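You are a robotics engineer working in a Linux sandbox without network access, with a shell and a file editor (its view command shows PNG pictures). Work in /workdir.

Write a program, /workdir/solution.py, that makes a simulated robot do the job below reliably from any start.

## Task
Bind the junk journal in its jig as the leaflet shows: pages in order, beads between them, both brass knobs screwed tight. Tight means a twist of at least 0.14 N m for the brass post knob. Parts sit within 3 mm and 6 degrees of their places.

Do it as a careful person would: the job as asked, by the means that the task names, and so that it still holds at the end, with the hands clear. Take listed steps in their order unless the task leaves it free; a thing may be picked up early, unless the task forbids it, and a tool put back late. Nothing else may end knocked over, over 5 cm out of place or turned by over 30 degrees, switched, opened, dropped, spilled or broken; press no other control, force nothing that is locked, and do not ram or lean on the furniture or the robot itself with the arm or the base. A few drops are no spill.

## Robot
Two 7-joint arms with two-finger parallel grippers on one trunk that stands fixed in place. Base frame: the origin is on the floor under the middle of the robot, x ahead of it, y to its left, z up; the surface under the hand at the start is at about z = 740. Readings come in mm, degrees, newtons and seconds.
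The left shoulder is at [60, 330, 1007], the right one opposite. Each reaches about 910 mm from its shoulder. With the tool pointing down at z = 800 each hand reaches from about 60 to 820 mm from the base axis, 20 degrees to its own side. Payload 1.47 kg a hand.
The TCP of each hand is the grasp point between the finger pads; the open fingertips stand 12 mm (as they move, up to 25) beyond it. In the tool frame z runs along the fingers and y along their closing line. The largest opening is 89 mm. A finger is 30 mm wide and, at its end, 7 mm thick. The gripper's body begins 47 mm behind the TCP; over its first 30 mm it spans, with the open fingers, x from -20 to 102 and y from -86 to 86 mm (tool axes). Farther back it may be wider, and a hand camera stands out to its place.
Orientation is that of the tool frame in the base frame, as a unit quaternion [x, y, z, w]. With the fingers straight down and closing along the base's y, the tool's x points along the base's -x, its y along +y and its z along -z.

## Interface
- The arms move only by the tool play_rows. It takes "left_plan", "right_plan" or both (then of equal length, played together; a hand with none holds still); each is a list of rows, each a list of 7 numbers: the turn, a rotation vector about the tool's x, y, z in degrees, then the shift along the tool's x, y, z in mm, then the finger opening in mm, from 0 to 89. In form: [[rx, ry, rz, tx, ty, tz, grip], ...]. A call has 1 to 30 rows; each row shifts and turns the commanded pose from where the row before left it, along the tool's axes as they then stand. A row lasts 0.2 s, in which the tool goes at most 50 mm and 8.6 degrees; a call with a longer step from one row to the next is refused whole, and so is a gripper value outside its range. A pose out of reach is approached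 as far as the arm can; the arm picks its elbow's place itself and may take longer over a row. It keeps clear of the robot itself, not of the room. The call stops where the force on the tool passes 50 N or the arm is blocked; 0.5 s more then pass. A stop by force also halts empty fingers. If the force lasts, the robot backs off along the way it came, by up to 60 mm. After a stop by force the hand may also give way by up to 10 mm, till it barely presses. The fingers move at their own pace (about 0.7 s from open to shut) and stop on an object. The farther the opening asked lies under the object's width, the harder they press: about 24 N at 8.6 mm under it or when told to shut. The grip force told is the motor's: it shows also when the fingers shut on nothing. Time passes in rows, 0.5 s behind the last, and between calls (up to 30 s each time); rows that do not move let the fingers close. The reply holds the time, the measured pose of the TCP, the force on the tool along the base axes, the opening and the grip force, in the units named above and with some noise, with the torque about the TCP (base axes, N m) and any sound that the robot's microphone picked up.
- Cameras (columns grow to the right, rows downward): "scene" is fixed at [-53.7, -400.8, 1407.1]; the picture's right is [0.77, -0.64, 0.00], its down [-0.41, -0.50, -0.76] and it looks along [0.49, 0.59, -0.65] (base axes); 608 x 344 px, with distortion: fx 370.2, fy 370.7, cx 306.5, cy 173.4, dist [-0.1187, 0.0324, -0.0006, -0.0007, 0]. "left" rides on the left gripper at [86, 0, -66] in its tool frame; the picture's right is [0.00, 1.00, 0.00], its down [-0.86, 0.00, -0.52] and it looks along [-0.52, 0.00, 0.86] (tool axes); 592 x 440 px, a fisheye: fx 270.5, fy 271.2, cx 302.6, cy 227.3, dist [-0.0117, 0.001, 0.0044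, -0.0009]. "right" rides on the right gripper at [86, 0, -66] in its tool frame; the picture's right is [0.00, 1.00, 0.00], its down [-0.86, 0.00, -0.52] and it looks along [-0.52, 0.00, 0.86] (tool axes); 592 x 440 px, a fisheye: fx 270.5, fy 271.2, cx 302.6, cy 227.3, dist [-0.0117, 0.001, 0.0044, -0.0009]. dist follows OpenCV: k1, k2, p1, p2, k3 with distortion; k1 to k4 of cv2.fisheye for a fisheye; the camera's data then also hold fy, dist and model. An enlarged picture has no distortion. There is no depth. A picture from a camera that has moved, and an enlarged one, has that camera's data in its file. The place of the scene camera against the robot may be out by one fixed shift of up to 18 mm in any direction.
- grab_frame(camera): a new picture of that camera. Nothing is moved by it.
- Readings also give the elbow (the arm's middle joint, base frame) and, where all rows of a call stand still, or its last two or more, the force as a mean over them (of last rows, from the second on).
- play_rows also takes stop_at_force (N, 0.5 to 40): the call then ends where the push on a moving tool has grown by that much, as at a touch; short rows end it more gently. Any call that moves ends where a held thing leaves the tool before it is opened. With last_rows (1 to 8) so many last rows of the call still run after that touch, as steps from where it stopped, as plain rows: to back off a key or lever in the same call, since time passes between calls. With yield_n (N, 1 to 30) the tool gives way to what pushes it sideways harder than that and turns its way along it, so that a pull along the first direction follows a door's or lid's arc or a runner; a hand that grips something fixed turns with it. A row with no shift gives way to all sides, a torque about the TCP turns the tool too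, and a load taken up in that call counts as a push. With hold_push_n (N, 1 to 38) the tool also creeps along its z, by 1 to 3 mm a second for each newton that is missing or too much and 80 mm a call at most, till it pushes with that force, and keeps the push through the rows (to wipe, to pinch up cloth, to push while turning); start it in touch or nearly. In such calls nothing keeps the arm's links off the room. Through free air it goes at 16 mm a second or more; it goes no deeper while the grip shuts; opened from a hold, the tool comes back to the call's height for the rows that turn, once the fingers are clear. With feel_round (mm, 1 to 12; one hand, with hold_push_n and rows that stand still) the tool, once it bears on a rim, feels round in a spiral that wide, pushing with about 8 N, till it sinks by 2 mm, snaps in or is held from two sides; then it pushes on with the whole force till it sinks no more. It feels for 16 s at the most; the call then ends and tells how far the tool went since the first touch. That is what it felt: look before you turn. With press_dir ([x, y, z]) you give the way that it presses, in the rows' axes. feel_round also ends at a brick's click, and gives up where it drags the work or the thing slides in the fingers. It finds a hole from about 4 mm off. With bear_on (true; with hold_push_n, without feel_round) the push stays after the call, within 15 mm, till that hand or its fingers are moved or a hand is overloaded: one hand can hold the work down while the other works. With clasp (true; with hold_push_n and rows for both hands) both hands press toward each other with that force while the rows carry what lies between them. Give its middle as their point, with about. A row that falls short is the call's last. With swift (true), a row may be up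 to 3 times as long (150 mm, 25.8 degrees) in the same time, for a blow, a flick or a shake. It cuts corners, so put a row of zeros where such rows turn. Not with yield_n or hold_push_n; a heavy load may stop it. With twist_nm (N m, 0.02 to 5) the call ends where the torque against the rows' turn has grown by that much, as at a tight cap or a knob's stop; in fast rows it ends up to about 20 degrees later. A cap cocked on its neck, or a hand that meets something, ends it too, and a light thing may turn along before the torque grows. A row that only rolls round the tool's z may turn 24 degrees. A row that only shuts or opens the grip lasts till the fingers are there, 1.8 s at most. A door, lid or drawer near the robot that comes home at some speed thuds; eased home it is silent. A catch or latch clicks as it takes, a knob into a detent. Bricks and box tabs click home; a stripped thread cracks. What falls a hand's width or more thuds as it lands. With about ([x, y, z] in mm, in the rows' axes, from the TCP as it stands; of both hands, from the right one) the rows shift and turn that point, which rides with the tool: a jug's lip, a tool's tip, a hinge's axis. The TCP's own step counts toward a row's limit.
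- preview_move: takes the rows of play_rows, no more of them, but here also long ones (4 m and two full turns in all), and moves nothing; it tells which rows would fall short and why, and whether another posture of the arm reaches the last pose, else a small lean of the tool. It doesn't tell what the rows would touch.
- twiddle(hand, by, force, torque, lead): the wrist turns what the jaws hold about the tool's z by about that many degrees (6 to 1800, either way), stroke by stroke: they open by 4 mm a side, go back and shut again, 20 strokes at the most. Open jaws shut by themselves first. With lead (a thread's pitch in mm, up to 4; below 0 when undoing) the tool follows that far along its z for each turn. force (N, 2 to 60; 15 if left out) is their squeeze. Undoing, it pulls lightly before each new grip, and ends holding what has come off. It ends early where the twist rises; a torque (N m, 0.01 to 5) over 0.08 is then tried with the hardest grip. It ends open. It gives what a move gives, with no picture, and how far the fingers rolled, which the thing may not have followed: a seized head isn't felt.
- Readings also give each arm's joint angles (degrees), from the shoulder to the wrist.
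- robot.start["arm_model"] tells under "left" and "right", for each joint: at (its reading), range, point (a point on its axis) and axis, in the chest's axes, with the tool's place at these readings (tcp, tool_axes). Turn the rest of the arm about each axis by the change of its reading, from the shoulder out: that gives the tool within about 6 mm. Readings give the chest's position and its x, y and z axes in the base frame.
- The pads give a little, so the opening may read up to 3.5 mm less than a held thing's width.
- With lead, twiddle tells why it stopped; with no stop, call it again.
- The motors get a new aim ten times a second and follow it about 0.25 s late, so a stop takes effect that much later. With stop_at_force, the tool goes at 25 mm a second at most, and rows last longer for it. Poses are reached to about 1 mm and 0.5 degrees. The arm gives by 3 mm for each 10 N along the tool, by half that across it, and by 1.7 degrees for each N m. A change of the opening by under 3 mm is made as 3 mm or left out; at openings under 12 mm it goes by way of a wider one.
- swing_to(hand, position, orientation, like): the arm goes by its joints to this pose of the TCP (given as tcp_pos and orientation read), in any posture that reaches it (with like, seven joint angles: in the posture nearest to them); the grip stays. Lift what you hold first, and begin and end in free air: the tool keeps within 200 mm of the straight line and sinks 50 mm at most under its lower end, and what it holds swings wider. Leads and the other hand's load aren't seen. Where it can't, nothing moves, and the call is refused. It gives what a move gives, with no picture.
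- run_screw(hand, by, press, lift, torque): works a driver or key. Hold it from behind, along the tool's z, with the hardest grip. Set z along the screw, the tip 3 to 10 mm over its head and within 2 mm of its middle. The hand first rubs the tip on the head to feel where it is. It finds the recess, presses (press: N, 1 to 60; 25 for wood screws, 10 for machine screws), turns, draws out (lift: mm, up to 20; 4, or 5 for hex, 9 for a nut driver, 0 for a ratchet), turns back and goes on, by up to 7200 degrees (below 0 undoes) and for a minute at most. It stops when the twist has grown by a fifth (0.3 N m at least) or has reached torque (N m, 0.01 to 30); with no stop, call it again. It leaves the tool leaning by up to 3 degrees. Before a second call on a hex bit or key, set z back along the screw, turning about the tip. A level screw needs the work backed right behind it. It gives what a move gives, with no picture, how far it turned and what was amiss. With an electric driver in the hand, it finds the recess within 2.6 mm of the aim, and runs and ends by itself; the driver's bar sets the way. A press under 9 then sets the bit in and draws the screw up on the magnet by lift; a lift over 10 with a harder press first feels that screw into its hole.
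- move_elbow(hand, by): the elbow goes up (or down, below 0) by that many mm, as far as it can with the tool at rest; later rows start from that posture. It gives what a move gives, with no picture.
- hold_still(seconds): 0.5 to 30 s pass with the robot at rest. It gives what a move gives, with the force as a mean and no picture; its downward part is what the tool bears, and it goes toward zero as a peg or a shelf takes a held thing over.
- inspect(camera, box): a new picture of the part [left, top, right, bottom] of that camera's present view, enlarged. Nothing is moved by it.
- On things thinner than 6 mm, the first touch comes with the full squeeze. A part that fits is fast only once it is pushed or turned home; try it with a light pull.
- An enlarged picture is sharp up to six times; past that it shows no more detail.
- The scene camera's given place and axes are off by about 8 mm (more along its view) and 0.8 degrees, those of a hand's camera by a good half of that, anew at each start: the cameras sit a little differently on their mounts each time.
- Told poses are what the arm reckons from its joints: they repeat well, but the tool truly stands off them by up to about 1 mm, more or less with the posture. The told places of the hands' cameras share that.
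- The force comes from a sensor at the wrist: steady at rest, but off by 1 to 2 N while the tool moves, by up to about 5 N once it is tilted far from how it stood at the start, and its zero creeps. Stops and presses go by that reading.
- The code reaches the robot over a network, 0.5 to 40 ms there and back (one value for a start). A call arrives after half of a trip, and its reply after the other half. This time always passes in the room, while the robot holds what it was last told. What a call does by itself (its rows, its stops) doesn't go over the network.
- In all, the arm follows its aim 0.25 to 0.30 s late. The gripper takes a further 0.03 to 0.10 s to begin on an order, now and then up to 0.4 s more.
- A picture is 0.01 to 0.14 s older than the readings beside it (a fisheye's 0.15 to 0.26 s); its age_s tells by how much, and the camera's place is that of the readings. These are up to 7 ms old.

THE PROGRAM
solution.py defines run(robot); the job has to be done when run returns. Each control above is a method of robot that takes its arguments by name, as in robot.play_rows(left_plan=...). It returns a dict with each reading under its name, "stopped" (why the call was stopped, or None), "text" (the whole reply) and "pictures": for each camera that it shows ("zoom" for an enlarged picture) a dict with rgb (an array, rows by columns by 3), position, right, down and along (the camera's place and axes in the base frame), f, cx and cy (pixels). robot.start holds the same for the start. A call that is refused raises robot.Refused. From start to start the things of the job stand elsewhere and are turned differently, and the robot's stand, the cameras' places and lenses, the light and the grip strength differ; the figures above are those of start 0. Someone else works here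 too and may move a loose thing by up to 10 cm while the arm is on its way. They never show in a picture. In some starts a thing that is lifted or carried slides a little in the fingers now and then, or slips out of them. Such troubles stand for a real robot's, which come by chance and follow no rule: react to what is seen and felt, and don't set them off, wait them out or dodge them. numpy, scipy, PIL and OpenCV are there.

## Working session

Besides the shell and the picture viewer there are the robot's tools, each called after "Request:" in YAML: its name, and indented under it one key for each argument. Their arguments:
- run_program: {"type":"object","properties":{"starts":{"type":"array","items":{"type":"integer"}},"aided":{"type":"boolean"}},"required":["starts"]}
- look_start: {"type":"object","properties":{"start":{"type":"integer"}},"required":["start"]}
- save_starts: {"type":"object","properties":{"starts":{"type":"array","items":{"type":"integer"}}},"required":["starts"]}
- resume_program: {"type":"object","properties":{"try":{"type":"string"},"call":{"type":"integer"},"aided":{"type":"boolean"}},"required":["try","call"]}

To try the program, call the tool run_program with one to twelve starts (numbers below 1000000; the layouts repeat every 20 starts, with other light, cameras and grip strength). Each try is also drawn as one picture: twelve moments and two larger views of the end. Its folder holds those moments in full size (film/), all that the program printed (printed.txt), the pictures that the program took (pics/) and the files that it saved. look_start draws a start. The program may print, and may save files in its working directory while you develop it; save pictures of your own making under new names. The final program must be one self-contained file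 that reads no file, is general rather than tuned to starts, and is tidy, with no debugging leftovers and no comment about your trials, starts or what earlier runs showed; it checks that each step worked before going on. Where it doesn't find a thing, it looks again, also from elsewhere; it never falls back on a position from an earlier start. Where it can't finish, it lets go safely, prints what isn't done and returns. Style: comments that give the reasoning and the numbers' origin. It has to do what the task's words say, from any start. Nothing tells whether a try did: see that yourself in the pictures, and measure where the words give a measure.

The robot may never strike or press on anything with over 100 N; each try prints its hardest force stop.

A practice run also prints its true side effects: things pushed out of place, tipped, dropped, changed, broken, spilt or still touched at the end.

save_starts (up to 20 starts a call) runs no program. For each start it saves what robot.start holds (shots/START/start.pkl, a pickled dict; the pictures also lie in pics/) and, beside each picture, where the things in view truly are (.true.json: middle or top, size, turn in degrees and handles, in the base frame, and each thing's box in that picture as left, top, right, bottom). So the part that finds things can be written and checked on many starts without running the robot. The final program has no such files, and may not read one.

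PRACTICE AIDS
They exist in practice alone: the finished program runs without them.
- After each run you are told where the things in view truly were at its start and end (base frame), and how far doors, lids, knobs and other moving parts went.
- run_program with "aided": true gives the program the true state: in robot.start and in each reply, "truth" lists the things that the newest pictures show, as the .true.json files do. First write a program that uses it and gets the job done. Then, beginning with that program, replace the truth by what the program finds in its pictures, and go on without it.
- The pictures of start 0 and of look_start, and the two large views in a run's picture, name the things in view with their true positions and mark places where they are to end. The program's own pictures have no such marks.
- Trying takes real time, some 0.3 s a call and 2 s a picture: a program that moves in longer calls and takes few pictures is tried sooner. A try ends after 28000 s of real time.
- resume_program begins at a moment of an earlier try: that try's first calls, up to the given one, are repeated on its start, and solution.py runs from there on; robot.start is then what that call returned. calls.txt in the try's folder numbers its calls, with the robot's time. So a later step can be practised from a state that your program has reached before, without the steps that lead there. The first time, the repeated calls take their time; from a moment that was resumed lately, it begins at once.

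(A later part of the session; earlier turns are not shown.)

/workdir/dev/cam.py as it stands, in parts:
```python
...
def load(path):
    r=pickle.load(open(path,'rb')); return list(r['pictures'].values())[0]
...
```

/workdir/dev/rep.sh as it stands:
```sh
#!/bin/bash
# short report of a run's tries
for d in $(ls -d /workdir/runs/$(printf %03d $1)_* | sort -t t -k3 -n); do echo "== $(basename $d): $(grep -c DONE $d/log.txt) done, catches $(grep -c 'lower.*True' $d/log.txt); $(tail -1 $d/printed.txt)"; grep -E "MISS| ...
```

Request:
run_program:
  starts: [0,6,9,10,11,12,13,14,15,16,17,18]

```text
start 0: the program ran to its end; ended at 1200 s after 666 calls; force stops 0; side effects: none; picture: runs/047_start0/film.png
truly, at the start (base frame, mm): spacer bead middle [272.0, 62.0, 750.0], turned -90.0 degrees; spacer bead middle [275.0, 23.0, 750.0], turned 11.0 degrees; cream journal page middle [428.0, 418.0, 751.0], turned -90.0 degrees; spacer bead middle [271.0, -42.0, 750.0], turned -90.0 degrees; spacer bead middle [271.0, -94.0, 750.0], turned -90.0 degrees; pink journal page middle [301.0, 568.0, 751.0], turned -90.0 degrees; spacer bead middle [284.0, -161.0, 750.0], turned 76.0 degrees; spacer bead middle [324.0, 61.0, 750.0], turned -90.0 degrees; blue journal page middle [429.0, 568.0, 751.0], turned -90.0 degrees; spacer bead middle [340.0, 3.0, 750.0], turned 151.0 degrees; spacer bead middle [323.0, -43.0, 750.0], turned -90.0 degrees; brown journal page middle [300.0, 418.0, 751.0], turned -90.0 degrees; spacer bead middle [323.0, -95.0, 750.0], turned -90.0 degrees; spacer bead middle [322.0, -147.0, 750.0], turned -90.0 degrees; front cover middle [436.0, 6.0, 753.0], turned -90.0 degrees; brass post knob middle [406.0, -119.0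, 752.0], turned 90.0 degrees
truly, at the end (base frame, mm): cream journal page middle [424.0, 222.0, 772.0], turned -91.0 degrees; pink journal page middle [425.0, 222.0, 784.0], turned -91.0 degrees; blue journal page middle [424.0, 222.0, 795.0], turned -91.0 degrees; brown journal page middle [424.0, 221.0, 806.0], turned -91.0 degrees; front cover middle [423.0, 222.0, 818.0], turned -92.0 degrees; brass post knob middle [455.0, 274.0, 821.0], turned -10.0 degrees; brass post knob middle [395.0, 275.0, 821.0], turned -10.0 degrees; back cover middle [424.0, 222.0, 788.0], turned -91.0 degrees; binding jig middle [424.0, 222.0, 749.0], turned -91.0 degrees; journal page board middle [368.0, 493.0, 744.0], turned -90.0 degrees; green t-shirt middle [576.0, -362.0, 772.0], its own corners (two of the hem, then the upper outer ends) [[581.0, -441.0, 741.0], [572.0, -369.0, 741.0], [674.0, -312.0, 741.0], [499.0, -417.0, 741.0]], the middle of its top edge [598.0, -278.0, 745.0], 20% lying open
The journal is bound and both knobs are tight.

start 6: the program ran to its end; ended at 1357 s after 742 calls; force stops 0; side effects: none; picture: runs/047_start6/film.png
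truly, at the start (base frame, mm): spacer bead middle [322.0, -38.0, 750.0], turned -90.0 degrees; spacer bead middle [322.0, -90.0, 750.0], turned -90.0 degrees; cream journal page middle [494.0, 368.0, 751.0], turned -80.0 degrees; spacer bead middle [321.0, -142.0, 750.0], turned -90.0 degrees; spacer bead middle [321.0, -194.0, 750.0], turned -90.0 degrees; pink journal page middle [342.0, 495.0, 751.0], turned -80.0 degrees; spacer bead middle [321.0, -246.0, 750.0], turned -90.0 degrees; spacer bead middle [362.0, -22.0, 750.0], turned -6.0 degrees; blue journal page middle [468.0, 516.0, 751.0], turned -80.0 degrees; spacer bead middle [362.0, -102.0, 750.0], turned 167.0 degrees; spacer bead middle [373.0, -142.0, 750.0], turned -90.0 degrees; brown journal page middle [367.0, 347.0, 751.0], turned -80.0 degrees; spacer bead middle [373.0, -194.0, 750.0], turned -90.0 degrees; spacer bead middle [373.0, -246.0, 750.0], turned -90.0 degrees; front cover middle [487.0, -94.0, 753.0], turned -90.0 degrees; brass post knob middle [456.0, -218.0, 752.0], turned 90.0 degrees
truly, at the end (base frame, mm): cream journal page middle [475.0, 120.0, 772.0], turned -91.0 degrees; pink journal page middle [475.0, 119.0, 784.0], turned -91.0 degrees; blue journal page middle [475.0, 119.0, 795.0], turned -91.0 degrees; brown journal page middle [475.0, 120.0, 806.0], turned -91.0 degrees; front cover middle [474.0, 120.0, 818.0], turned -92.0 degrees; brass post knob middle [506.0, 171.0, 821.0], turned -79.0 degrees; brass post knob middle [446.0, 172.0, 821.0], turned -21.0 degrees; journal page board middle [422.0, 432.0, 744.0], turned -80.0 degrees; back cover middle [475.0, 120.0, 788.0], turned -91.0 degrees; binding jig middle [475.0, 120.0, 749.0], turned -90.0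 degrees
knob 1: the knob is no longer where it was
knob 1: the knob is no longer where it was
The journal is bound and both knobs are tight.

start 9: the program ran to its end; ended at 1411 s after 769 calls; force stops 0; side effects: none; picture: runs/047_start9/film.png
truly, at the start (base frame, mm): spacer bead middle [370.0, -90.0, 750.0], turned -90.0 degrees; spacer bead middle [386.0, -149.0, 750.0], turned -163.0 degrees; cream journal page middle [545.0, 262.0, 751.0], turned -87.0 degrees; spacer bead middle [370.0, -194.0, 750.0], turned -90.0 degrees; spacer bead middle [370.0, -246.0, 750.0], turned -90.0 degrees; pink journal page middle [409.0, 405.0, 751.0], turned -87.0 degrees; spacer bead middle [370.0, -298.0, 750.0], turned -90.0 degrees; spacer bead middle [422.0, -90.0, 750.0], turned -90.0 degrees; blue journal page middle [537.0, 412.0, 751.0], turned -87.0 degrees; spacer bead middle [422.0, -142.0, 750.0], turned -90.0 degrees; spacer bead middle [422.0, -194.0, 750.0], turned -90.0 degrees; brown journal page middle [417.0, 255.0, 751.0], turned -87.0 degrees; spacer bead middle [422.0, -246.0, 750.0], turned -90.0 degrees; spacer bead middle [422.0, -298.0, 750.0], turned -90.0 degrees; front cover middle [535.0, -145.0, 753.0], turned -90.0 degrees; brass post knob middle [505.0, -270.0, 752.0], turned 90.0 degrees
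truly, at the end (base frame, mm): cream journal page middle [530.0, 83.0, 772.0], turned -92.0 degrees; pink journal page middle [530.0, 83.0, 784.0], turned -92.0 degrees; blue journal page middle [529.0, 83.0, 795.0], turned -92.0 degrees; brown journal page middle [530.0, 83.0, 806.0], turned -93.0 degrees; front cover middle [529.0, 83.0, 818.0], turned -93.0 degrees; brass post knob middle [561.0, 134.0, 821.0], turned -106.0 degrees; brass post knob middle [501.0, 136.0, 821.0], turned 146.0 degrees; journal page board middle [481.0, 334.0, 744.0], turned -87.0 degrees
The journal is bound and both knobs are tight.

start 10: the program ran to its end; ended at 1391 s after 772 calls; force stops 0; side effects: none; picture: runs/047_start10/film.png
truly, at the start (base frame, mm): spacer bead middle [320.0, 10.0, 750.0], turned -90.0 degrees; spacer bead middle [320.0, -42.0, 750.0], turned -90.0 degrees; cream journal page middle [487.0, 358.0, 751.0], turned -91.0 degrees; spacer bead middle [320.0, -94.0, 750.0], turned -90.0 degrees; spacer bead middle [320.0, -146.0, 750.0], turned -90.0 degrees; pink journal page middle [363.0, 511.0, 751.0], turned -91.0 degrees; spacer bead middle [320.0, -198.0, 750.0], turned -90.0 degrees; spacer bead middle [372.0, 10.0, 750.0], turned -90.0 degrees; blue journal page middle [491.0, 508.0, 751.0], turned -91.0 degrees; spacer bead middle [372.0, -42.0, 750.0], turned -90.0 degrees; spacer bead middle [372.0, -94.0, 750.0], turned -90.0 degrees; brown journal page middle [359.0, 361.0, 751.0], turned -91.0 degrees; spacer bead middle [372.0, -146.0, 750.0], turned -90.0 degrees; spacer bead middle [372.0, -198.0, 750.0], turned -90.0 degrees; front cover middle [485.0, -65.0, 753.0], turned -73.0 degrees; brass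 post knob middle [455.0, -170.0, 752.0], turned 90.0 degrees
truly, at the end (base frame, mm): cream journal page middle [476.0, 173.0, 772.0], turned -91.0 degrees; pink journal page middle [476.0, 173.0, 784.0], turned -92.0 degrees; blue journal page middle [476.0, 173.0, 795.0], turned -92.0 degrees; brown journal page middle [476.0, 173.0, 806.0], turned -92.0 degrees; front cover middle [475.0, 173.0, 818.0], turned -92.0 degrees; brass post knob middle [447.0, 226.0, 821.0], turned -6.0 degrees; brass post knob middle [507.0, 225.0, 821.0], turned -33.0 degrees; journal page board middle [429.0, 435.0, 744.0], turned -91.0 degrees; back cover middle [476.0, 173.0, 788.0], turned -91.0 degrees; binding jig middle [476.0, 173.0, 749.0], turned -91.0 degrees
bead 2 under the blue page: the bead is no longer where it was
bead 2 under the brown page: the bead slipped out of the fingers
bead 2 under the brown page: the bead slipped out of the fingers
knob 1: the knob is no longer where it was
The journal is bound and both knobs are tight.

start 11: the program ran to its end; ended at 1273 s after 696 calls; force stops 0; side effects: none; picture: runs/047_start11/film.png
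truly, at the start (base frame, mm): spacer bead middle [320.0, -40.0, 750.0], turned -90.0 degrees; spacer bead middle [335.0, -77.0, 750.0], turned -34.0 degrees; cream journal page middle [487.0, 348.0, 751.0], turned -85.0 degrees; spacer bead middle [320.0, -144.0, 750.0], turned -90.0 degrees; spacer bead middle [320.0, -196.0, 750.0], turned -90.0 degrees; pink journal page middle [347.0, 486.0, 751.0], turned -85.0 degrees; spacer bead middle [320.0, -248.0, 750.0], turned -90.0 degrees; spacer bead middle [372.0, -40.0, 750.0], turned -90.0 degrees; blue journal page middle [474.0, 498.0, 751.0], turned -85.0 degrees; spacer bead middle [372.0, -92.0, 750.0], turned -90.0 degrees; spacer bead middle [372.0, -144.0, 750.0], turned -90.0 degrees; brown journal page middle [360.0, 337.0, 751.0], turned -85.0 degrees; spacer bead middle [372.0, -196.0, 750.0], turned -90.0 degrees; spacer bead middle [392.0, -246.0, 750.0], turned 173.0 degrees; front cover middle [485.0, -95.0, 753.0], turned -90.0 degrees; brass post knob middle [455.0, -220.0, 752.0], turned 90.0 degrees
truly, at the end (base frame, mm): cream journal page middle [477.0, 126.0, 772.0], turned -93.0 degrees; pink journal page middle [477.0, 127.0, 784.0], turned -93.0 degrees; blue journal page middle [477.0, 126.0, 795.0], turned -93.0 degrees; brown journal page middle [477.0, 126.0, 806.0], turned -93.0 degrees; front cover middle [476.0, 126.0, 818.0], turned -94.0 degrees; brass post knob middle [450.0, 180.0, 821.0], turned -73.0 degrees; brass post knob middle [510.0, 177.0, 821.0], turned -72.0 degrees; journal page board middle [421.0, 418.0, 744.0], turned -85.0 degrees; back cover middle [477.0, 126.0, 788.0], turned -93.0 degrees; binding jig middle [477.0, 126.0, 749.0], turned -93.0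 degrees
The journal is bound and both knobs are tight.

start 12: the program ran to its end; ended at 1276 s after 713 calls; force stops 0; side effects: none; picture: runs/047_start12/film.png
truly, at the start (base frame, mm): spacer bead middle [254.0, 57.0, 750.0], turned -88.0 degrees; spacer bead middle [240.0, -1.0, 750.0], turned 28.0 degrees; cream journal page middle [435.0, 433.0, 751.0], turned -92.0 degrees; spacer bead middle [258.0, -47.0, 750.0], turned -88.0 degrees; spacer bead middle [260.0, -99.0, 750.0], turned -88.0 degrees; pink journal page middle [311.0, 586.0, 751.0], turned -92.0 degrees; spacer bead middle [262.0, -136.0, 750.0], turned 110.0 degrees; spacer bead middle [306.0, 59.0, 750.0], turned -88.0 degrees; blue journal page middle [439.0, 583.0, 751.0], turned -92.0 degrees; spacer bead middle [308.0, 7.0, 750.0], turned -88.0 degrees; spacer bead middle [310.0, -45.0, 750.0], turned -88.0 degrees; brown journal page middle [307.0, 436.0, 751.0], turned -92.0 degrees; spacer bead middle [312.0, -97.0, 750.0], turned -88.0 degrees; spacer bead middle [314.0, -149.0, 750.0], turned -88.0 degrees; front cover middle [421.0, 9.0, 753.0], turned -88.0 degrees; brass post knob middle [396.0, -117.0, 752.0], turned 92.0 degrees
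truly, at the end (base frame, mm): cream journal page middle [430.0, 230.0, 772.0], turned -93.0 degrees; pink journal page middle [430.0, 229.0, 784.0], turned -93.0 degrees; blue journal page middle [430.0, 229.0, 795.0], turned -93.0 degrees; brown journal page middle [430.0, 229.0, 806.0], turned -93.0 degrees; front cover middle [429.0, 229.0, 818.0], turned -94.0 degrees; brass post knob middle [462.0, 280.0, 821.0], turned 55.0 degrees; brass post knob middle [402.0, 283.0, 821.0], turned 85.0 degrees; back cover middle [430.0, 229.0, 788.0], turned -93.0 degrees; binding jig middle [430.0, 230.0, 749.0], turned -92.0 degrees; journal page board middle [377.0, 509.0, 744.0], turned -92.0 degrees; green t-shirt middle [576.0, -362.0, 772.0], its own corners (two of the hem, then the upper outer ends) [[581.0, -441.0, 741.0], [572.0, -369.0, 741.0], [674.0, -312.0, 741.0], [499.0, -417.0, 741.0]], the middle of its top edge [598.0, -278.0, 745.0], 20% lying open
the front cover: the front cover is no longer where it was
The journal is bound and both knobs are tight.

start 13: the program ran to its end; ended at 1347 s after 784 calls; force stops 0; side effects: none; picture: runs/047_start13/film.png
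truly, at the start (base frame, mm): spacer bead middle [270.0, 10.0, 750.0], turned -90.0 degrees; spacer bead middle [252.0, -31.0, 750.0], turned 110.0 degrees; cream journal page middle [422.0, 383.0, 751.0], turned -94.0 degrees; spacer bead middle [270.0, -94.0, 750.0], turned -90.0 degrees; spacer bead middle [270.0, -146.0, 750.0], turned -90.0 degrees; pink journal page middle [306.0, 542.0, 751.0], turned -94.0 degrees; spacer bead middle [270.0, -198.0, 750.0], turned -90.0 degrees; spacer bead middle [322.0, 10.0, 750.0], turned -90.0 degrees; blue journal page middle [433.0, 533.0, 751.0], turned -94.0 degrees; spacer bead middle [322.0, -42.0, 750.0], turned -90.0 degrees; spacer bead middle [322.0, -94.0, 750.0], turned -90.0 degrees; brown journal page middle [295.0, 392.0, 751.0], turned -94.0 degrees; spacer bead middle [322.0, -146.0, 750.0], turned -90.0 degrees; spacer bead middle [322.0, -198.0, 750.0], turned -90.0 degrees; front cover middle [435.0, -45.0, 753.0], turned -90.0 degrees; brass post knob middle [405.0, -170.0, 752.0], turned 90.0 degrees
truly, at the end (base frame, mm): cream journal page middle [417.0, 175.0, 772.0], turned -106.0 degrees; pink journal page middle [419.0, 174.0, 784.0], turned -105.0 degrees; blue journal page middle [418.0, 174.0, 795.0], turned -105.0 degrees; brown journal page middle [418.0, 174.0, 806.0], turned -106.0 degrees; front cover middle [417.0, 175.0, 818.0], turned -106.0 degrees; brass post knob middle [402.0, 232.0, 821.0], turned -87.0 degrees; brass post knob middle [460.0, 217.0, 821.0], turned -19.0 degrees; journal page board middle [368.0, 462.0, 744.0], turned -94.0 degrees; back cover middle [418.0, 174.0, 788.0], turned -105.0 degrees; binding jig middle [418.0, 174.0, 749.0], turned -105.0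 degrees; green t-shirt middle [576.0, -412.0, 772.0], its own corners (two of the hem, then the upper outer ends) [[581.0, -491.0, 741.0], [572.0, -419.0, 741.0], [674.0, -362.0, 741.0], [499.0, -467.0, 741.0]], the middle of its top edge [598.0, -328.0, 745.0], 20% lying open
tightening the knobs: the knob does not show between the fingers
The journal is bound and both knobs are tight.

start 14: the program ran to its end; ended at 456 s after 345 calls; force stops 0; side effects: none; picture: runs/047_start14/film.png
truly, at the start (base frame, mm): spacer bead middle [277.0, 36.0, 750.0], turned -103.0 degrees; spacer bead middle [269.0, -3.0, 750.0], turned -89.0 degrees; cream journal page middle [435.0, 411.0, 751.0], turned -93.0 degrees; spacer bead middle [269.0, -55.0, 750.0], turned -89.0 degrees; spacer bead middle [270.0, -107.0, 750.0], turned -89.0 degrees; pink journal page middle [315.0, 568.0, 751.0], turned -93.0 degrees; spacer bead middle [271.0, -159.0, 750.0], turned -89.0 degrees; spacer bead middle [320.0, 50.0, 750.0], turned -89.0 degrees; blue journal page middle [442.0, 561.0, 751.0], turned -93.0 degrees; spacer bead middle [321.0, -2.0, 750.0], turned -89.0 degrees; spacer bead middle [321.0, -54.0, 750.0], turned -89.0 degrees; brown journal page middle [307.0, 418.0, 751.0], turned -93.0 degrees; spacer bead middle [322.0, -106.0, 750.0], turned -89.0 degrees; spacer bead middle [323.0, -158.0, 750.0], turned -89.0 degrees; front cover middle [434.0, -4.0, 753.0], turned -89.0 degrees; brass post knob middle [423.0, -119.0, 752.0], turned -52.0 degrees
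truly, at the end (base frame, mm): spacer bead middle [277.0, 36.0, 750.0], turned -103.0 degrees; spacer bead middle [269.0, -3.0, 750.0], turned -89.0 degrees; cream journal page middle [435.0, 411.0, 751.0], turned -93.0 degrees; spacer bead middle [269.0, -55.0, 750.0], turned -89.0 degrees; spacer bead middle [270.0, -107.0, 750.0], turned -89.0 degrees; pink journal page middle [315.0, 568.0, 751.0], turned -93.0 degrees; spacer bead middle [271.0, -159.0, 750.0], turned -89.0 degrees; spacer bead middle [320.0, 50.0, 750.0], turned -89.0 degrees; blue journal page middle [444.0, 562.0, 751.0], turned -92.0 degrees; spacer bead middle [321.0, -2.0, 750.0], turned -89.0 degrees; spacer bead middle [321.0, -54.0, 750.0], turned -89.0 degrees; brown journal page middle [307.0, 418.0, 751.0], turned -93.0 degrees; spacer bead middle [322.0, -106.0, 750.0], turned -89.0 degrees; spacer bead middle [323.0, -158.0, 750.0], turned -89.0 degrees; front cover middle [434.0, -4.0, 753.0], turned -89.0 degrees; brass post knob middle [423.0, -119.0, 752.0], turned -52.0 degrees
calibrating the camera: the blue page's button was not felt where it was seen
calibrating the camera: the blue page's button was not felt where it was seen
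calibrating the camera: the blue page's button was not felt where it was seen
calibrating the camera: the blue page's button was not felt where it was seen
calibrating the camera: the blue page's button was not felt where it was seen
calibrating the camera: the blue page's button was not felt where it was seen
Not done: calibrating the camera, and all that comes after it.

start 15: the program ran to its end; ended at 1240 s after 715 calls; force stops 0; side effects: none; picture: runs/047_start15/film.png
truly, at the start (base frame, mm): spacer bead middle [316.0, 54.0, 750.0], turned -89.0 degrees; spacer bead middle [317.0, 2.0, 750.0], turned -89.0 degrees; cream journal page middle [500.0, 442.0, 751.0], turned -84.0 degrees; spacer bead middle [318.0, -50.0, 750.0], turned -89.0 degrees; spacer bead middle [319.0, -102.0, 750.0], turned -89.0 degrees; pink journal page middle [358.0, 578.0, 751.0], turned -84.0 degrees; spacer bead middle [320.0, -154.0, 750.0], turned -89.0 degrees; spacer bead middle [351.0, 69.0, 750.0], turned -28.0 degrees; blue journal page middle [485.0, 591.0, 751.0], turned -84.0 degrees; spacer bead middle [369.0, 3.0, 750.0], turned -89.0 degrees; spacer bead middle [370.0, -49.0, 750.0], turned -89.0 degrees; brown journal page middle [373.0, 429.0, 751.0], turned -84.0 degrees; spacer bead middle [360.0, -110.0, 750.0], turned -86.0 degrees; spacer bead middle [372.0, -153.0, 750.0], turned -89.0 degrees; front cover middle [482.0, 2.0, 753.0], turned -89.0 degrees; brass post knob middle [439.0, -118.0, 752.0], turned -116.0 degrees
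truly, at the end (base frame, mm): cream journal page middle [477.0, 225.0, 772.0], turned -93.0 degrees; pink journal page middle [478.0, 225.0, 784.0], turned -93.0 degrees; blue journal page middle [478.0, 224.0, 795.0], turned -94.0 degrees; brown journal page middle [477.0, 224.0, 806.0], turned -94.0 degrees; front cover middle [476.0, 225.0, 818.0], turned -94.0 degrees; brass post knob middle [510.0, 275.0, 821.0], turned 110.0 degrees; brass post knob middle [450.0, 278.0, 821.0], turned 34.0 degrees; back cover middle [477.0, 225.0, 788.0], turned -93.0 degrees; binding jig middle [477.0, 225.0, 749.0], turned -93.0 degrees; journal page board middle [433.0, 510.0, 744.0], turned -84.0 degrees
The journal is bound and both knobs are tight.

start 16: the program ran to its end; ended at 1296 s after 726 calls; force stops 0; side effects: none; picture: runs/047_start16/film.png
truly, at the start (base frame, mm): spacer bead middle [423.0, 7.0, 750.0], turned 109.0 degrees; spacer bead middle [408.0, -38.0, 750.0], turned -92.0 degrees; cream journal page middle [586.0, 405.0, 751.0], turned -90.0 degrees; spacer bead middle [407.0, -90.0, 750.0], turned -92.0 degrees; spacer bead middle [410.0, -154.0, 750.0], turned -7.0 degrees; pink journal page middle [457.0, 554.0, 751.0], turned -90.0 degrees; spacer bead middle [404.0, -194.0, 750.0], turned -92.0 degrees; spacer bead middle [462.0, 13.0, 750.0], turned -92.0 degrees; blue journal page middle [585.0, 555.0, 751.0], turned -90.0 degrees; spacer bead middle [457.0, -55.0, 750.0], turned 19.0 degrees; spacer bead middle [455.0, -106.0, 750.0], turned 112.0 degrees; brown journal page middle [458.0, 404.0, 751.0], turned -90.0 degrees; spacer bead middle [457.0, -143.0, 750.0], turned -92.0 degrees; spacer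 bead middle [456.0, -195.0, 750.0], turned -92.0 degrees; front cover middle [573.0, -45.0, 753.0], turned -92.0 degrees; brass post knob middle [540.0, -169.0, 752.0], turned 88.0 degrees
truly, at the end (base frame, mm): cream journal page middle [577.0, 174.0, 772.0], turned -92.0 degrees; pink journal page middle [577.0, 174.0, 784.0], turned -92.0 degrees; blue journal page middle [578.0, 174.0, 795.0], turned -92.0 degrees; brown journal page middle [577.0, 174.0, 806.0], turned -93.0 degrees; front cover middle [576.0, 174.0, 818.0], turned -93.0 degrees; brass post knob middle [549.0, 227.0, 821.0], turned -21.0 degrees; brass post knob middle [609.0, 225.0, 821.0], turned -65.0 degrees; journal page board middle [526.0, 480.0, 744.0], turned -90.0 degrees
bead 1 under the blue page: the bead is no longer where it was
The journal is bound and both knobs are tight.

start 17: the program ran to its end; ended at 1226 s after 684 calls; force stops 0; side effects: none; picture: runs/047_start17/film.png
truly, at the start (base frame, mm): spacer bead middle [270.0, 110.0, 750.0], turned -90.0 degrees; spacer bead middle [270.0, 58.0, 750.0], turned -90.0 degrees; cream journal page middle [415.0, 494.0, 751.0], turned -97.0 degrees; spacer bead middle [270.0, 6.0, 750.0], turned -90.0 degrees; spacer bead middle [285.0, -41.0, 750.0], turned 49.0 degrees; pink journal page middle [305.0, 658.0, 751.0], turned -97.0 degrees; spacer bead middle [270.0, -98.0, 750.0], turned -90.0 degrees; spacer bead middle [322.0, 110.0, 750.0], turned -90.0 degrees; blue journal page middle [432.0, 643.0, 751.0], turned -97.0 degrees; spacer bead middle [317.0, 47.0, 750.0], turned 96.0 degrees; spacer bead middle [322.0, 6.0, 750.0], turned -90.0 degrees; brown journal page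 middle [288.0, 509.0, 751.0], turned -97.0 degrees; spacer bead middle [322.0, -46.0, 750.0], turned -90.0 degrees; spacer bead middle [333.0, -84.0, 750.0], turned 87.0 degrees; front cover middle [435.0, 55.0, 753.0], turned -90.0 degrees; brass post knob middle [405.0, -70.0, 752.0], turned 90.0 degrees
truly, at the end (base frame, mm): cream journal page middle [426.0, 270.0, 772.0], turned -92.0 degrees; pink journal page middle [426.0, 270.0, 784.0], turned -92.0 degrees; blue journal page middle [426.0, 270.0, 795.0], turned -92.0 degrees; brown journal page middle [426.0, 270.0, 806.0], turned -92.0 degrees; front cover middle [425.0, 270.0, 818.0], turned -93.0 degrees; brass post knob middle [457.0, 322.0, 821.0], turned -42.0 degrees; brass post knob middle [397.0, 324.0, 821.0], turned 37.0 degrees; back cover middle [425.0, 271.0, 788.0], turned -92.0 degrees; binding jig middle [425.0, 271.0, 749.0], turned -92.0 degrees; green t-shirt middle [576.0, -312.0, 772.0], its own corners (two of the hem, then the upper outer ends) [[581.0, -391.0, 741.0], [572.0, -319.0, 741.0], [674.0, -262.0, 741.0], [499.0, -367.0, 741.0]], the middle of its top edge [598.0, -228.0, 745.0], 20% lying open; journal page board middle [364.0, 576.0, 744.0], turned -97.0 degrees
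The journal is bound and both knobs are tight.

start 18: the program ran to its end; ended at 1360 s after 768 calls; force stops 0; side effects: none; picture: runs/047_start18/film.png
truly, at the start (base frame, mm): spacer bead middle [270.0, -40.0, 750.0], turned -90.0 degrees; spacer bead middle [270.0, -92.0, 750.0], turned -90.0 degrees; cream journal page middle [445.0, 328.0, 751.0], turned -91.0 degrees; spacer bead middle [270.0, -144.0, 750.0], turned -90.0 degrees; spacer bead middle [270.0, -196.0, 750.0], turned -90.0 degrees; pink journal page middle [320.0, 480.0, 751.0], turned -91.0 degrees; spacer bead middle [270.0, -248.0, 750.0], turned -90.0 degrees; spacer bead middle [312.0, -54.0, 750.0], turned -179.0 degrees; blue journal page middle [448.0, 478.0, 751.0], turned -91.0 degrees; spacer bead middle [322.0, -92.0, 750.0], turned -90.0 degrees; spacer bead middle [322.0, -144.0, 750.0], turned -90.0 degrees; brown journal page middle [317.0, 330.0, 751.0], turned -91.0 degrees; spacer bead middle [322.0, -196.0, 750.0], turned -90.0 degrees; spacer bead middle [322.0, -248.0, 750.0], turned -90.0 degrees; front cover middle [401.0, -109.0, 753.0], turned 93.0 degrees; brass post knob middle [405.0, -220.0, 752.0], turned 90.0 degrees
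truly, at the end (base frame, mm): cream journal page middle [426.0, 123.0, 772.0], turned -91.0 degrees; pink journal page middle [425.0, 124.0, 784.0], turned -92.0 degrees; blue journal page middle [426.0, 123.0, 795.0], turned -92.0 degrees; brown journal page middle [426.0, 123.0, 806.0], turned -92.0 degrees; front cover middle [425.0, 123.0, 818.0], turned -93.0 degrees; brass post knob middle [457.0, 174.0, 821.0], turned -24.0 degrees; brass post knob middle [397.0, 176.0, 821.0], turned -17.0 degrees; journal page board middle [386.0, 404.0, 744.0], turned -91.0 degrees; back cover middle [426.0, 123.0, 788.0], turned -91.0 degrees; green t-shirt middle [576.0, -462.0, 772.0], its own corners (two of the hem, then the upper outer ends) [[581.0, -541.0, 741.0], [572.0, -469.0, 741.0], [674.0, -412.0, 741.0], [499.0, -517.0, 741.0]], the middle of its top edge [598.0, -378.0, 745.0], 20% lying open; binding jig middle [426.0, 123.0, 749.0], turned -91.0 degrees
the cream page: the cream page slipped out of the fingers
bead 2 under the brown page: the bead slipped out of the fingers
the front cover: the front cover slipped out of the fingers
The journal is bound and both knobs are tight.
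```

```bash
cd /workdir/dev; ./rep.sh 47; grep -h "twist" ../runs/047_*/log.txt | cut -c1-150
```

```text
== 047_start0: 21 done, catches 1; The journal is bound and both knobs are tight.
== 047_start6: 21 done, catches 1; The journal is bound and both knobs are tight.
#455 MISS knob 1 the knob is no longer where it was
#482 MISS knob 1 the knob is no longer where it was
== 047_start9: 21 done, catches 0; The journal is bound and both knobs are tight.
== 047_start10: 21 done, catches 0; The journal is bound and both knobs are tight.
#222 MISS bead 2 under the blue page the bead is no longer where it was
#327 STOP stopped in row 6 (left hand): the held thing left the tool; the commanded pose is now the measured one
#327 AGAIN the bead slipped out of the fingers
#327 MISS bead 2 under the brown page the bead slipped out of the fingers
#357 STOP stopped in row 13 (left hand): the held thing left the tool; the commanded pose is now the measured one
#357 AGAIN the bead slipped out of the fingers
#357 MISS bead 2 under the brown page the bead slipped out of the fingers
#510 MISS knob 1 the knob is no longer where it was
== 047_start11: 21 done, catches 2; The journal is bound and both knobs are tight.
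== 047_start12: 21 done, catches 1; The journal is bound and both knobs are tight.
#430 MISS the front cover the front cover is no longer where it was
== 047_start13: 21 done, catches 3; The journal is bound and both knobs are tight.
#708 MISS tightening the knobs the knob does not show between the fingers
== 047_start14: 1 done, catches 0; Not done: calibrating the camera, and all that comes after it.
#52 MISS calibrating the camera the blue page's button was not felt where it was seen
#109 MISS calibrating the camera the blue page's button was not felt where it was seen
#166 MISS calibrating the camera the blue page's button was not felt where it was seen
#223 MISS calibrating the camera the blue page's button was not felt where it was seen
#280 MISS calibrating the camera the blue page's button was not felt where it was seen
#337 MISS calibrating the camera the blue page's button was not felt where it was seen
== 047_start15: 21 done, catches 4; The journal is bound and both knobs are tight.
== 047_start16: 21 done, catches 3; The journal is bound and both knobs are tight.
#224 MISS bead 1 under the blue page the bead is no longer where it was
== 047_start17: 21 done, catches 2; The journal is bound and both knobs are tight.
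== 047_start18: 21 done, catches 0; The journal is bound and both knobs are tight.
#101 STOP stopped in row 7 (left hand): the held thing left the tool; the commanded pose is now the measured one
#101 AGAIN the cream page slipped out of the fingers
#101 MISS the cream page the cream page slipped out of the fingers
#348 STOP stopped in row 9 (left hand): the held thing left the tool; the commanded pose is now the measured one
#348 AGAIN the bead slipped out of the fingers
#348 MISS bead 2 under the brown page the bead slipped out of the fingers
#487 STOP stopped in row 13 (left hand): the held thing left the tool; the commanded pose is now the measured one
#487 AGAIN the front cover slipped out of the fingers
#607 twist -0.01 23.80 [0.1  0.12 0.13 0.16 0.24]
#631 twist 0.00 23.40 [ 0.06  0.1   0.13  0.13  0.16  0.14  0.11  0.11  0.11  0.07  0.05 -0.01  0.17  0.2 ]
#647 twist -0.01 20.20 [0.09 0.08 0.15 0.17 0.18 0.18]
#662 twist -0.01 24.00 [0.   0.13 0.13 0.17 0.22]
#712 twist 0.02 19.60 [0.08 0.08 0.05 0.07 0.06 0.09 0.1  0.12 0.13 0.19 0.19 0.14 0.14 0.16]
#732 twist 0.02 19.70 [0.04 0.06 0.1  0.11 0.11 0.16 0.14 0.16 0.15 0.16]
#747 twist 0.01 20.10 [0.14 0.18 0.19 0.15 0.16]
#768 twist 0.01 19.50 [0.1  0.1  0.07 0.07 0.09 0.09 0.08 0.13 0.16 0.17 0.17]
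#647 twist -0.01 23.10 [0.06 0.08 0.14 0.17 0.16 0.16]
#663 twist -0.01 23.80 [0.09 0.14 0.13 0.16 0.17 0.17]
#677 twist -0.01 26.40 [0.03 0.08 0.18 0.2 ]
#692 twist -0.02 27.10 [0.08 0.1  0.18 0.18 0.23]
#662 twist 0.03 27.00 [0.11 0.13 0.17 0.16 0.14 0.14 0.13 0.08 0.05 0.05 0.13 0.18]
#683 twist 0.02 26.20 [0.07 0.09 0.1  0.11 0.12 0.11 0.12 0.15 0.14 0.18 0.21]
#696 twist 0.02 28.20 [0.17 0.16 0.24]
#709 twist 0.03 23.40 [0.18 0.19 0.2 ]
#661 twist 0.01 27.70 [0.11 0.14 0.14 0.18 0.19 0.24]
#687 twist 0.03 23.70 [0.05 0.11 0.11 0.15 0.14 0.13 0.09 0.06 0.07 0.12 0.16 0.18 0.15 0.15 0.16]
#704 twist 0.01 26.80 [0.1  0.08 0.06 0.1  0.18 0.17 0.2 ]
#731 twist 0.00 23.20 [0.19 0.15 0.12 0.1  0.07 0.11 0.21]
#744 twist 0.01 22.50 [0.11 0.16 0.21]
#765 twist 0.02 27.90 [0.15 0.14 0.11 0.09 0.07 0.1  0.15 0.17 0.17 0.11 0.17]
#780 twist 0.01 27.90 [0.11 0.1  0.11 0.16 0.24]
#647 twist 0.00 24.10 [0.1  0.12 0.13 0.14 0.16 0.14 0.13 0.09 0.08 0.08 0.08 0.07 0.12 0.14 0.18 0.21]
#664 twist 0.00 23.30 [0.05 0.03 0.07 0.13 0.16 0.17 0.18]
#694 twist 0.01 21.60 [0.06 0.1  0.14 0.11 0.14 0.12 0.16 0.12 0.1  0.06 0.05 0.06 0.08 0.11 0.12 0.14 0.16 0.14 0.14 0.11]
#711 twist 0.00 22.20 [0.16 0.13 0.11 0.08 0.05 0.07 0.2 ]
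#672 twist -0.02 27.50 [0.09 0.13 0.14 0.11 0.18 0.17 0.23]
#690 twist -0.02 23.90 [0.06 0.09 0.11 0.12 0.15 0.18 0.19 0.19]
#707 twist -0.01 26.50 [-0.01  0.11  0.07  0.08  0.14  0.19  0.21]
#722 twist -0.02 27.60 [0.04 0.09 0.18 0.19 0.23]
#629 twist -0.01 27.50 [0.1  0.14 0.14 0.2 ]
#652 twist -0.01 27.70 [0.06 0.09 0.1  0.13 0.08 0.08 0.07 0.06 0.1  0.14 0.17 0.18 0.19]
#667 twist -0.01 27.50 [0.03 0.1  0.19 0.16 0.19]
#680 twist -0.01 27.60 [0.18 0.18 0.19]
#719 twist 0.01 23.00 [0.08 0.1  0.11 0.14 0.12 0.1  0.07 0.12 0.16 0.16 0.2 ]
#735 twist 0.01 23.10 [0.09 0.1  0.15 0.15 0.16 0.22]
#748 twist 0.02 21.80 [0.17 0.17 0.21]
#764 twist 0.02 22.60 [0.1  0.09 0.12 0.15 0.19 0.22]
#693 twist 0.03 22.30 [0.1  0.13 0.14 0.2 ]
#708 twist 0.01 27.50 [0.11 0.12 0.16 0.17 0.17]
#722 twist 0.02 23.00 [0.11 0.14 0.16 0.22]
#738 twist 0.03 27.60 [0.11 0.09 0.06 0.09 0.18 0.2 ]
#713 twist 0.00 27.10 [0.09 0.09 0.1  0.12 0.17 0.19 0.2 ]
#735 twist -0.01 27.00 [0.09 0.13 0.13 0.15 0.13 0.09 0.06 0.05 0.07 0.13 0.17 0.22]
#752 twist 0.00 26.50 [0.09 0.09 0.09 0.06 0.12 0.18 0.21]
#765 twist 0.00 27.90 [0.14 0.17 0.22]
```

```bash
cd /workdir/runs/047_start14; head -32 log.txt | cut -c1-170; sed -n 28,34p poses.txt | cut -c1-200; grep -h "mount" ../04[367]*/log.txt | cut -c1-130
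```

```text
#0 survey -181.10 {'cream page': [437, 411, 750], 'pink page': [315, 572, 750], 'blue page': [444, 564, 750], 'brown page': [307, 420, 750], 'front cover': [436, -8, 750]
#2 DONE parking the right hand 11.30 [61.2, -25.1, -22.9, 120.5, -9.6, 82.9, -138.4] 
#5   guess blue page 0.76 [450.07 611.88 748.  ] -6.00
#7   measure blue page [-3.69 -0.69  9.9  -0.01 -0.02  2.78] [1. 1. 1. 1.]
#7   tint [0.43 0.53 0.06 0.71 0.32]
#12   measure blue page [ 1.05  1.07 -0.12  0.02 -0.03  0.12] [1. 1. 1. 1.]
#12   tint [0.44 0.54 0.06 0.71 0.32]
#17   measure blue page [ 0.33 -0.27  0.09  0.1  -0.02 -0.12] [1.   1.   0.97 1.  ]
#17   tint [0.43 0.53 0.05 0.71 0.32]
#22   measure blue page [-0.55  0.51  0.2   0.09  0.05  0.07] [1. 1. 1. 1.]
#22   tint [0.44 0.54 0.06 0.71 0.32]
#27   measure blue page [ 0.74  0.03 -0.28  0.15 -0.04  0.  ] [1.   1.   0.97 1.  ]
#27   tint [0.43 0.54 0.06 0.71 0.32]
#32   measure blue page [-0.79  1.95  0.25  0.07  0.03  0.02] [1. 1. 1. 1.]
#32   tint [0.44 0.54 0.06 0.71 0.32]
#37   measure blue page [-2.04  1.15 -0.31 -0.09  0.12  0.07] [1. 1. 1. 1.]
#37   tint [0.43 0.54 0.05 0.71 0.32]
#42   measure blue page [-2.43 -1.76  0.17  0.1  -0.02 -0.14] [1.   1.   0.97 1.  ]
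#42   tint [0.43 0.54 0.05 0.71 0.31]
#47   measure blue page [ 0.23  0.5  -0.26 -0.07 -0.01  0.1 ] [1. 1. 1. 1.]
#47   tint [0.43 0.53 0.06 0.71 0.31]
#47 calib blue page [0.11 0.16 0.4  0.41 0.2  0.19 0.33 0.09]
#52 mount 747.80 True [ 84.71   2.14 -56.57] [-1.19  2.17  9.93  0.    0.09 -0.14]
#52 MISS calibrating the camera the blue page's button was not felt where it was seen
#61   guess blue page 0.75 [442.45 610.26 748.  ] -0.00
#63   measure blue page [ 1.5   1.24  9.81  0.08 -0.06 -2.85] [1. 1. 1. 1.]
#63   tint [0.44 0.54 0.06 0.71 0.32]
#69   measure blue page [ 3.64  0.83 -0.19 -0.13  0.07 -0.01] [1. 1. 1. 1.]
#69   tint [0.44 0.54 0.06 0.71 0.32]
#74   measure blue page [-0.11 -0.15  0.12  0.15 -0.03 -0.04] [1. 1. 1. 1.]
#74   tint [0.43 0.53 0.06 0.71 0.32]
#79   measure blue page [ 0.41  0.63  0.16 -0.02  0.01 -0.03] [1. 1. 1. 1.]
28 move_elbow left 41.8 [555.4 591.9 873. ] 89.8 88.9 [137.3, -23.4, -163.2, 103.3, -8.1, 54.3, -112.6] [0.1, -0.3, 0.3] [0.03, 0.0, -0.02]
29 play_rows left 44.4 [416.6 576.7 872.1] 150.0 88.9 [114.6, -0.9, -149.3, 133.0, -0.5, 46.2, -64.3] [0.1, -0.2, 0.2] [0.04, 0.03, -0.01]
30 move_elbow left 45.2 [416.8 576.8 872.1] 150.0 88.9 [114.6, -0.9, -149.3, 132.9, -0.6, 46.2, -64.3] [0.3, -0.2, 0.3] [0.03, 0.06, -0.02]
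31 hold_still left 46.7 [416.7 576.8 872.1] 150.0 88.9 [114.6, -0.9, -149.3, 132.9, -0.6, 46.2, -64.3] [0.0, -0.1, 0.1] [0.02, 0.01, -0.02]
32 inspect left None [416.7 576.8 872.1] 150.0 88.9 [114.6, -0.9, -149.3, 132.9, -0.6, 46.2, -64.3] [0.0, -0.1, 0.1] [0.02, 0.01, -0.02]
33 move_elbow left 48.1 [416.7 576.8 872.1] 150.0 88.9 [114.6, -0.9, -149.3, 132.9, -0.5, 46.2, -64.3] [0.0, -0.1, 0.0] [0.03, 0.01, -0.02]
34 play_rows left 50.7 [451.8 497.8 891.6] -150.0 88.9 [113.1, 3.4, -136.7, 132.9, 3.2, 49.7, 4.3] [0.2, -0.1, 0.3] [0.0, 0.03, -0.01]
#47 mount 747.80 True [ 91.04  -2.93 -74.87] [ 4.24 -2.71 -8.47 -0.56  0.14 -0.15]
#43 mount 747.60 True [ 89.27  -2.57 -68.33] [ 3.14 -2.81 -1.9   0.22 -0.08 -0.23]
#49 mount 748.00 True [ 93.89   1.77 -69.76] [ 7.69  1.47 -3.66 -0.41 -0.45 -0.26]
#33 mount 747.20 True [ 91.36  -5.15 -74.11] [ 4.93 -5.55 -7.69  0.28 -0.31 -0.02]
#33 mount 747.90 True [ 87.19  -5.79 -69.73] [ 0.43 -6.02 -3.06 -0.51 -0.18 -0.29]
#38 mount 747.70 True [ 92.18   1.85 -72.07] [ 6.18  1.65 -5.67  0.25  0.01 -0.03]
#34 mount 747.60 True [ 90.36   0.58 -71.08] [ 4.46  0.71 -4.78 -0.43  0.22 -0.1 ]
#38 mount 747.60 True [ 87.51  -3.52 -70.66] [ 1.61 -3.02 -4.16  0.04 -0.43  0.19]
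#34 mount 747.70 True [ 87.62  -0.87 -66.51] [ 1.62 -1.05 -0.11  0.43  0.25 -0.38]
#35 mount 747.70 True [ 89.97  -0.92 -60.44] [ 3.47 -1.12  5.86 -0.39 -0.24 -0.14]
#42 mount 747.50 True [ 84.82  -1.22 -59.77] [-0.91 -0.89  6.36  0.35  0.08 -0.65]
#33 mount 747.80 True [ 94.59  -1.32 -64.36] [ 8.42 -1.49  1.71  0.06  0.22 -0.17]
#52 mount 747.80 True [ 84.71   2.14 -56.57] [-1.19  2.17  9.93  0.    0.09 -0.14]
#109 mount 748.10 True [ 84.78   2.19 -56.89] [-1.12  2.22  9.61  0.02  0.08 -0.19]
#166 mount 747.70 True [ 84.79   2.28 -56.42] [-1.11  2.31 10.08  0.03  0.04 -0.08]
#223 mount 747.70 True [ 84.76   2.14 -56.61] [-1.14  2.17  9.89 -0.01  0.09 -0.04]
#280 mount 747.80 True [ 84.77   2.1  -56.57] [-1.13  2.13  9.93  0.02  0.06 -0.17]
#337 mount 747.60 True [ 84.72   2.1  -56.33] [-1.18  2.13 10.17  0.01  0.05 -0.24]
#45 mount 747.60 True [ 83.39   1.39 -70.6 ] [-3.51  1.09 -4.3   0.23 -0.3  -0.01]
#42 mount 747.70 True [ 90.99   0.5  -72.99] [ 5.29  0.7  -6.59 -0.27 -0.03 -0.03]
#48 mount 747.50 True [ 82.59   0.2  -60.74] [-3.77  0.43  5.83 -0.1  -0.   -0.08]
#33 mount 747.90 True [ 83.79   0.11 -63.68] [-2.68 -0.27  2.49 -0.12 -0.35 -0.07]
#43 mount 747.10 True [ 87.2    0.29 -66.32] [ 0.47 -0.34  0.11 -0.21 -0.15 -0.15]
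#38 mount 747.60 True [ 85.64   0.9  -70.14] [-0.46  1.03 -3.74 -0.61 -0.07  0.42]
```

```bash
cd /workdir/runs/047_start13; grep -A40 "DONE knob 2" log.txt | cut -c1-150; sed -n 668,688p poses.txt | awk '{$2="";$3="";print}' | sed 's/\[[-0-9., ]*, [-0-9.]*, [-0-9.]*, [-0-9.]*, [-0-9.]*\]//' | cut -c1-130; for s in 0 6 9 10 11 12 13 15 16 17 18; do python3 - <<E
import pickle,glob,numpy as np
fs=sorted(glob.glob('/workdir/runs/047_start$s/s[0-9]*.pkl'))
o=[]
for f in (fs[2],fs[-4],fs[-2]):
    p,R=pickle.load(open(f,'rb'))['jig']; o.append('%.1f %.1f %.1f'%(p[0],p[1],np.degrees(np.arctan2(R[1,0],R[0,0]))))
print($s,o)
E
done
```

```text
#644 DONE knob 2 1179.00 [107.6, -38.1, -89.9, 135.4, -48.5, 55.9, -34.6] 
#649   measure knob [ 0.84  2.87 -1.86  0.    0.    0.  ] [0.7  0.97]
#653   measure knob [-0.16 -0.17 -2.39  0.    0.    0.  ] [0.92 0.86]
#661 twist 0.01 27.70 [0.11 0.14 0.14 0.18 0.19 0.24]
#666   measure knob [ 0.09 -3.7  -2.42  0.    0.    0.  ] [1.   0.94]
#670   measure knob [ 0.18 -0.05 -2.22  0.    0.    0.  ] [1.   0.94]
#687 twist 0.03 23.70 [0.05 0.11 0.11 0.15 0.14 0.13 0.09 0.06 0.07 0.12 0.16 0.18 0.15 0.15 0.16]
#691   measure knob [ 0.2   4.34 -2.38  0.    0.    0.  ] [0.98 0.94]
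#695   measure knob [ 0.   -0.3  -2.22  0.    0.    0.  ] [1.   0.89]
#704 twist 0.01 26.80 [0.1  0.08 0.06 0.1  0.18 0.17 0.2 ]
#708   measure knob [ 3.34 -6.9   3.58  0.    0.    0.  ] [0.38 0.42]
#708 MISS tightening the knobs the knob does not show between the fingers
#715   measure front cover [ 2.88  1.04 -0.37  0.    0.   -3.1 ] [0.95 1.   0.06 1.  ]
#715   tint [0.52 0.65 0.35 0.61 0.17]
#718   measure knob [ 0.26 -0.8  -2.34  0.    0.    0.  ] [1.   0.97]
#722   measure knob [-0.08  0.08 -2.49  0.    0.    0.  ] [1.   0.97]
#731 twist 0.00 23.20 [0.19 0.15 0.12 0.1  0.07 0.11 0.21]
#735   measure knob [-0.1   0.83 -2.23  0.    0.    0.  ] [1.   0.94]
#739   measure knob [ 0.04  0.15 -2.27  0.    0.    0.  ] [1.   0.94]
#744 twist 0.01 22.50 [0.11 0.16 0.21]
#748   measure knob [-0.22 -0.75 -2.43  0.    0.    0.  ] [0.98 0.97]
#752   measure knob [ 0.24  0.47 -2.29  0.    0.    0.  ] [0.98 0.89]
#765 twist 0.02 27.90 [0.15 0.14 0.11 0.09 0.07 0.1  0.15 0.17 0.17 0.11 0.17]
#769   measure knob [-0.94 -6.47 -2.23  0.    0.    0.  ] [1.   0.94]
#773   measure knob [-0.07 -0.16 -2.29  0.    0.    0.  ] [1.   0.94]
#780 twist 0.01 27.90 [0.11 0.1  0.11 0.16 0.24]
#781 DONE tightening the knobs 1341.60 [12.2, 1.1, 3.6, 138.4, -0.2, 40.5, -30.9] 
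668   1209.2 [461.8 227.5 842.5] 154.2 30.4  [0.6, 0.4, 0.3] [-0.07, 0.1, 0.01]
669   1210.8 [461.9 227.4 842.6] 154.2 30.4  [0.6, 0.4, 0.2] [-0.08, 0.11, 0.01]
670   None [461.9 227.4 842.6] 154.2 30.4  [0.6, 0.4, 0.2] [-0.08, 0.11, 0.01]
671   1212.0 [461.9 227.5 842.6] 154.2 30.4  [0.5, 0.3, 0.2] [-0.07, 0.09, 0.01]
672   1213.3 [462.1 227.6 842.7] 154.2 22.1  [1.0, 0.5, 0.3] [-0.04, 0.1, 0.03]
673   1214.3 [462.1 227.6 842.7] 150.5 22.1  [0.7, 0.4, 0.2] [-0.08, 0.09, 0.08]
674   1215.3 [462.1 227.5 842.7] 146.3 22.1  [0.6, 0.3, 0.2] [-0.08, 0.09, 0.14]
675   1216.2 [462.2 227.5 842.7] 142.6 22.1  [0.6, 0.1, 0.1] [-0.05, 0.09, 0.14]
676   1217.2 [462.2 227.5 842.7] 138.7 22.1  [0.5, 0.2, 0.2] [-0.06, 0.08, 0.18]
677   1218.1 [462.2 227.5 842.6] 134.6 22.1  [0.5, 0.0, 0.1] [-0.04, 0.09, 0.17]
678   1219.1 [462.2 227.5 842.6] 130.5 22.1  [0.4, 0.1, 0.1] [-0.06, 0.06, 0.16]
679   1220.1 [462.1 227.5 842.6] 126.4 21.4  [0.3, 0.1, 0.2] [-0.05, 0.06, 0.12]
680   1221.1 [462.1 227.5 842.6] 122.4 21.4  [0.5, 0.1, 0.1] [-0.05, 0.09, 0.09]
681   1222.0 [462. 227.6 842.6] 118.5 21.4  [0.4, 0.0, 0.0] [-0.04, 0.07, 0.1]
682   1223.0 [462.1 227.5 842.6] 114.6 21.4  [0.6, -0.3, 0.1] [-0.06, 0.09, 0.15]
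683   1224.0 [462.1 227.4 842.6] 110.6 21.4  [0.4, -0.2, 0.3] [-0.05, 0.08, 0.19]
684   1224.9 [462.1 227.5 842.6] 106.8 21.4  [0.3, 0.3, 0.3] [-0.08, 0.08, 0.21]
685   1225.9 [462.1 227.6 842.6] 102.7 21.4  [0.5, 0.0, 0.1] [-0.05, 0.09, 0.18]
686   1226.8 [462.1 227.7 842.6] 98.8 21.4  [0.6, 0.2, 0.2] [-0.05, 0.1, 0.18]
687   1227.8 [462.1 227.7 842.5] 94.6 21.4  [0.5, 0.4, 0.0] [-0.05, 0.07, 0.19]
688   1228.9 [462.1 227.7 842.5] 94.1 30.0  [0.4, 0.3, 0.1] [-0.06, 0.07, 0.01]
0 ['424.5 271.9 -0.1', '425.6 271.7 -0.2', '424.7 273.9 -0.2']
6 ['474.7 172.7 -0.4', '474.5 172.1 0.5', '475.4 172.6 0.4']
9 ['524.9 122.6 -0.2', '525.6 122.0 0.0', '531.1 133.5 0.0']
10 ['474.8 222.9 -0.0', '475.4 222.4 0.1', '475.7 226.0 -0.2']
11 ['474.6 172.6 0.0', '476.1 172.2 -0.1', '478.8 178.3 -0.1']
12 ['424.2 271.9 0.0', '424.7 271.9 0.3', '431.1 280.7 0.3']
13 ['425.2 222.5 -0.1', '426.1 221.7 -0.4', '431.1 228.7 -0.4']
15 ['474.6 272.1 0.1', '475.5 272.1 -0.1', '479.5 276.3 -0.1']
16 ['574.7 222.0 0.0', '575.8 222.5 -0.2', '578.8 226.0 -0.2']
17 ['424.6 322.3 -0.1', '425.4 322.0 0.1', '426.2 322.5 0.1']
18 ['424.5 171.8 -0.0', '425.7 172.5 -0.1', '426.2 175.6 -0.1']
```

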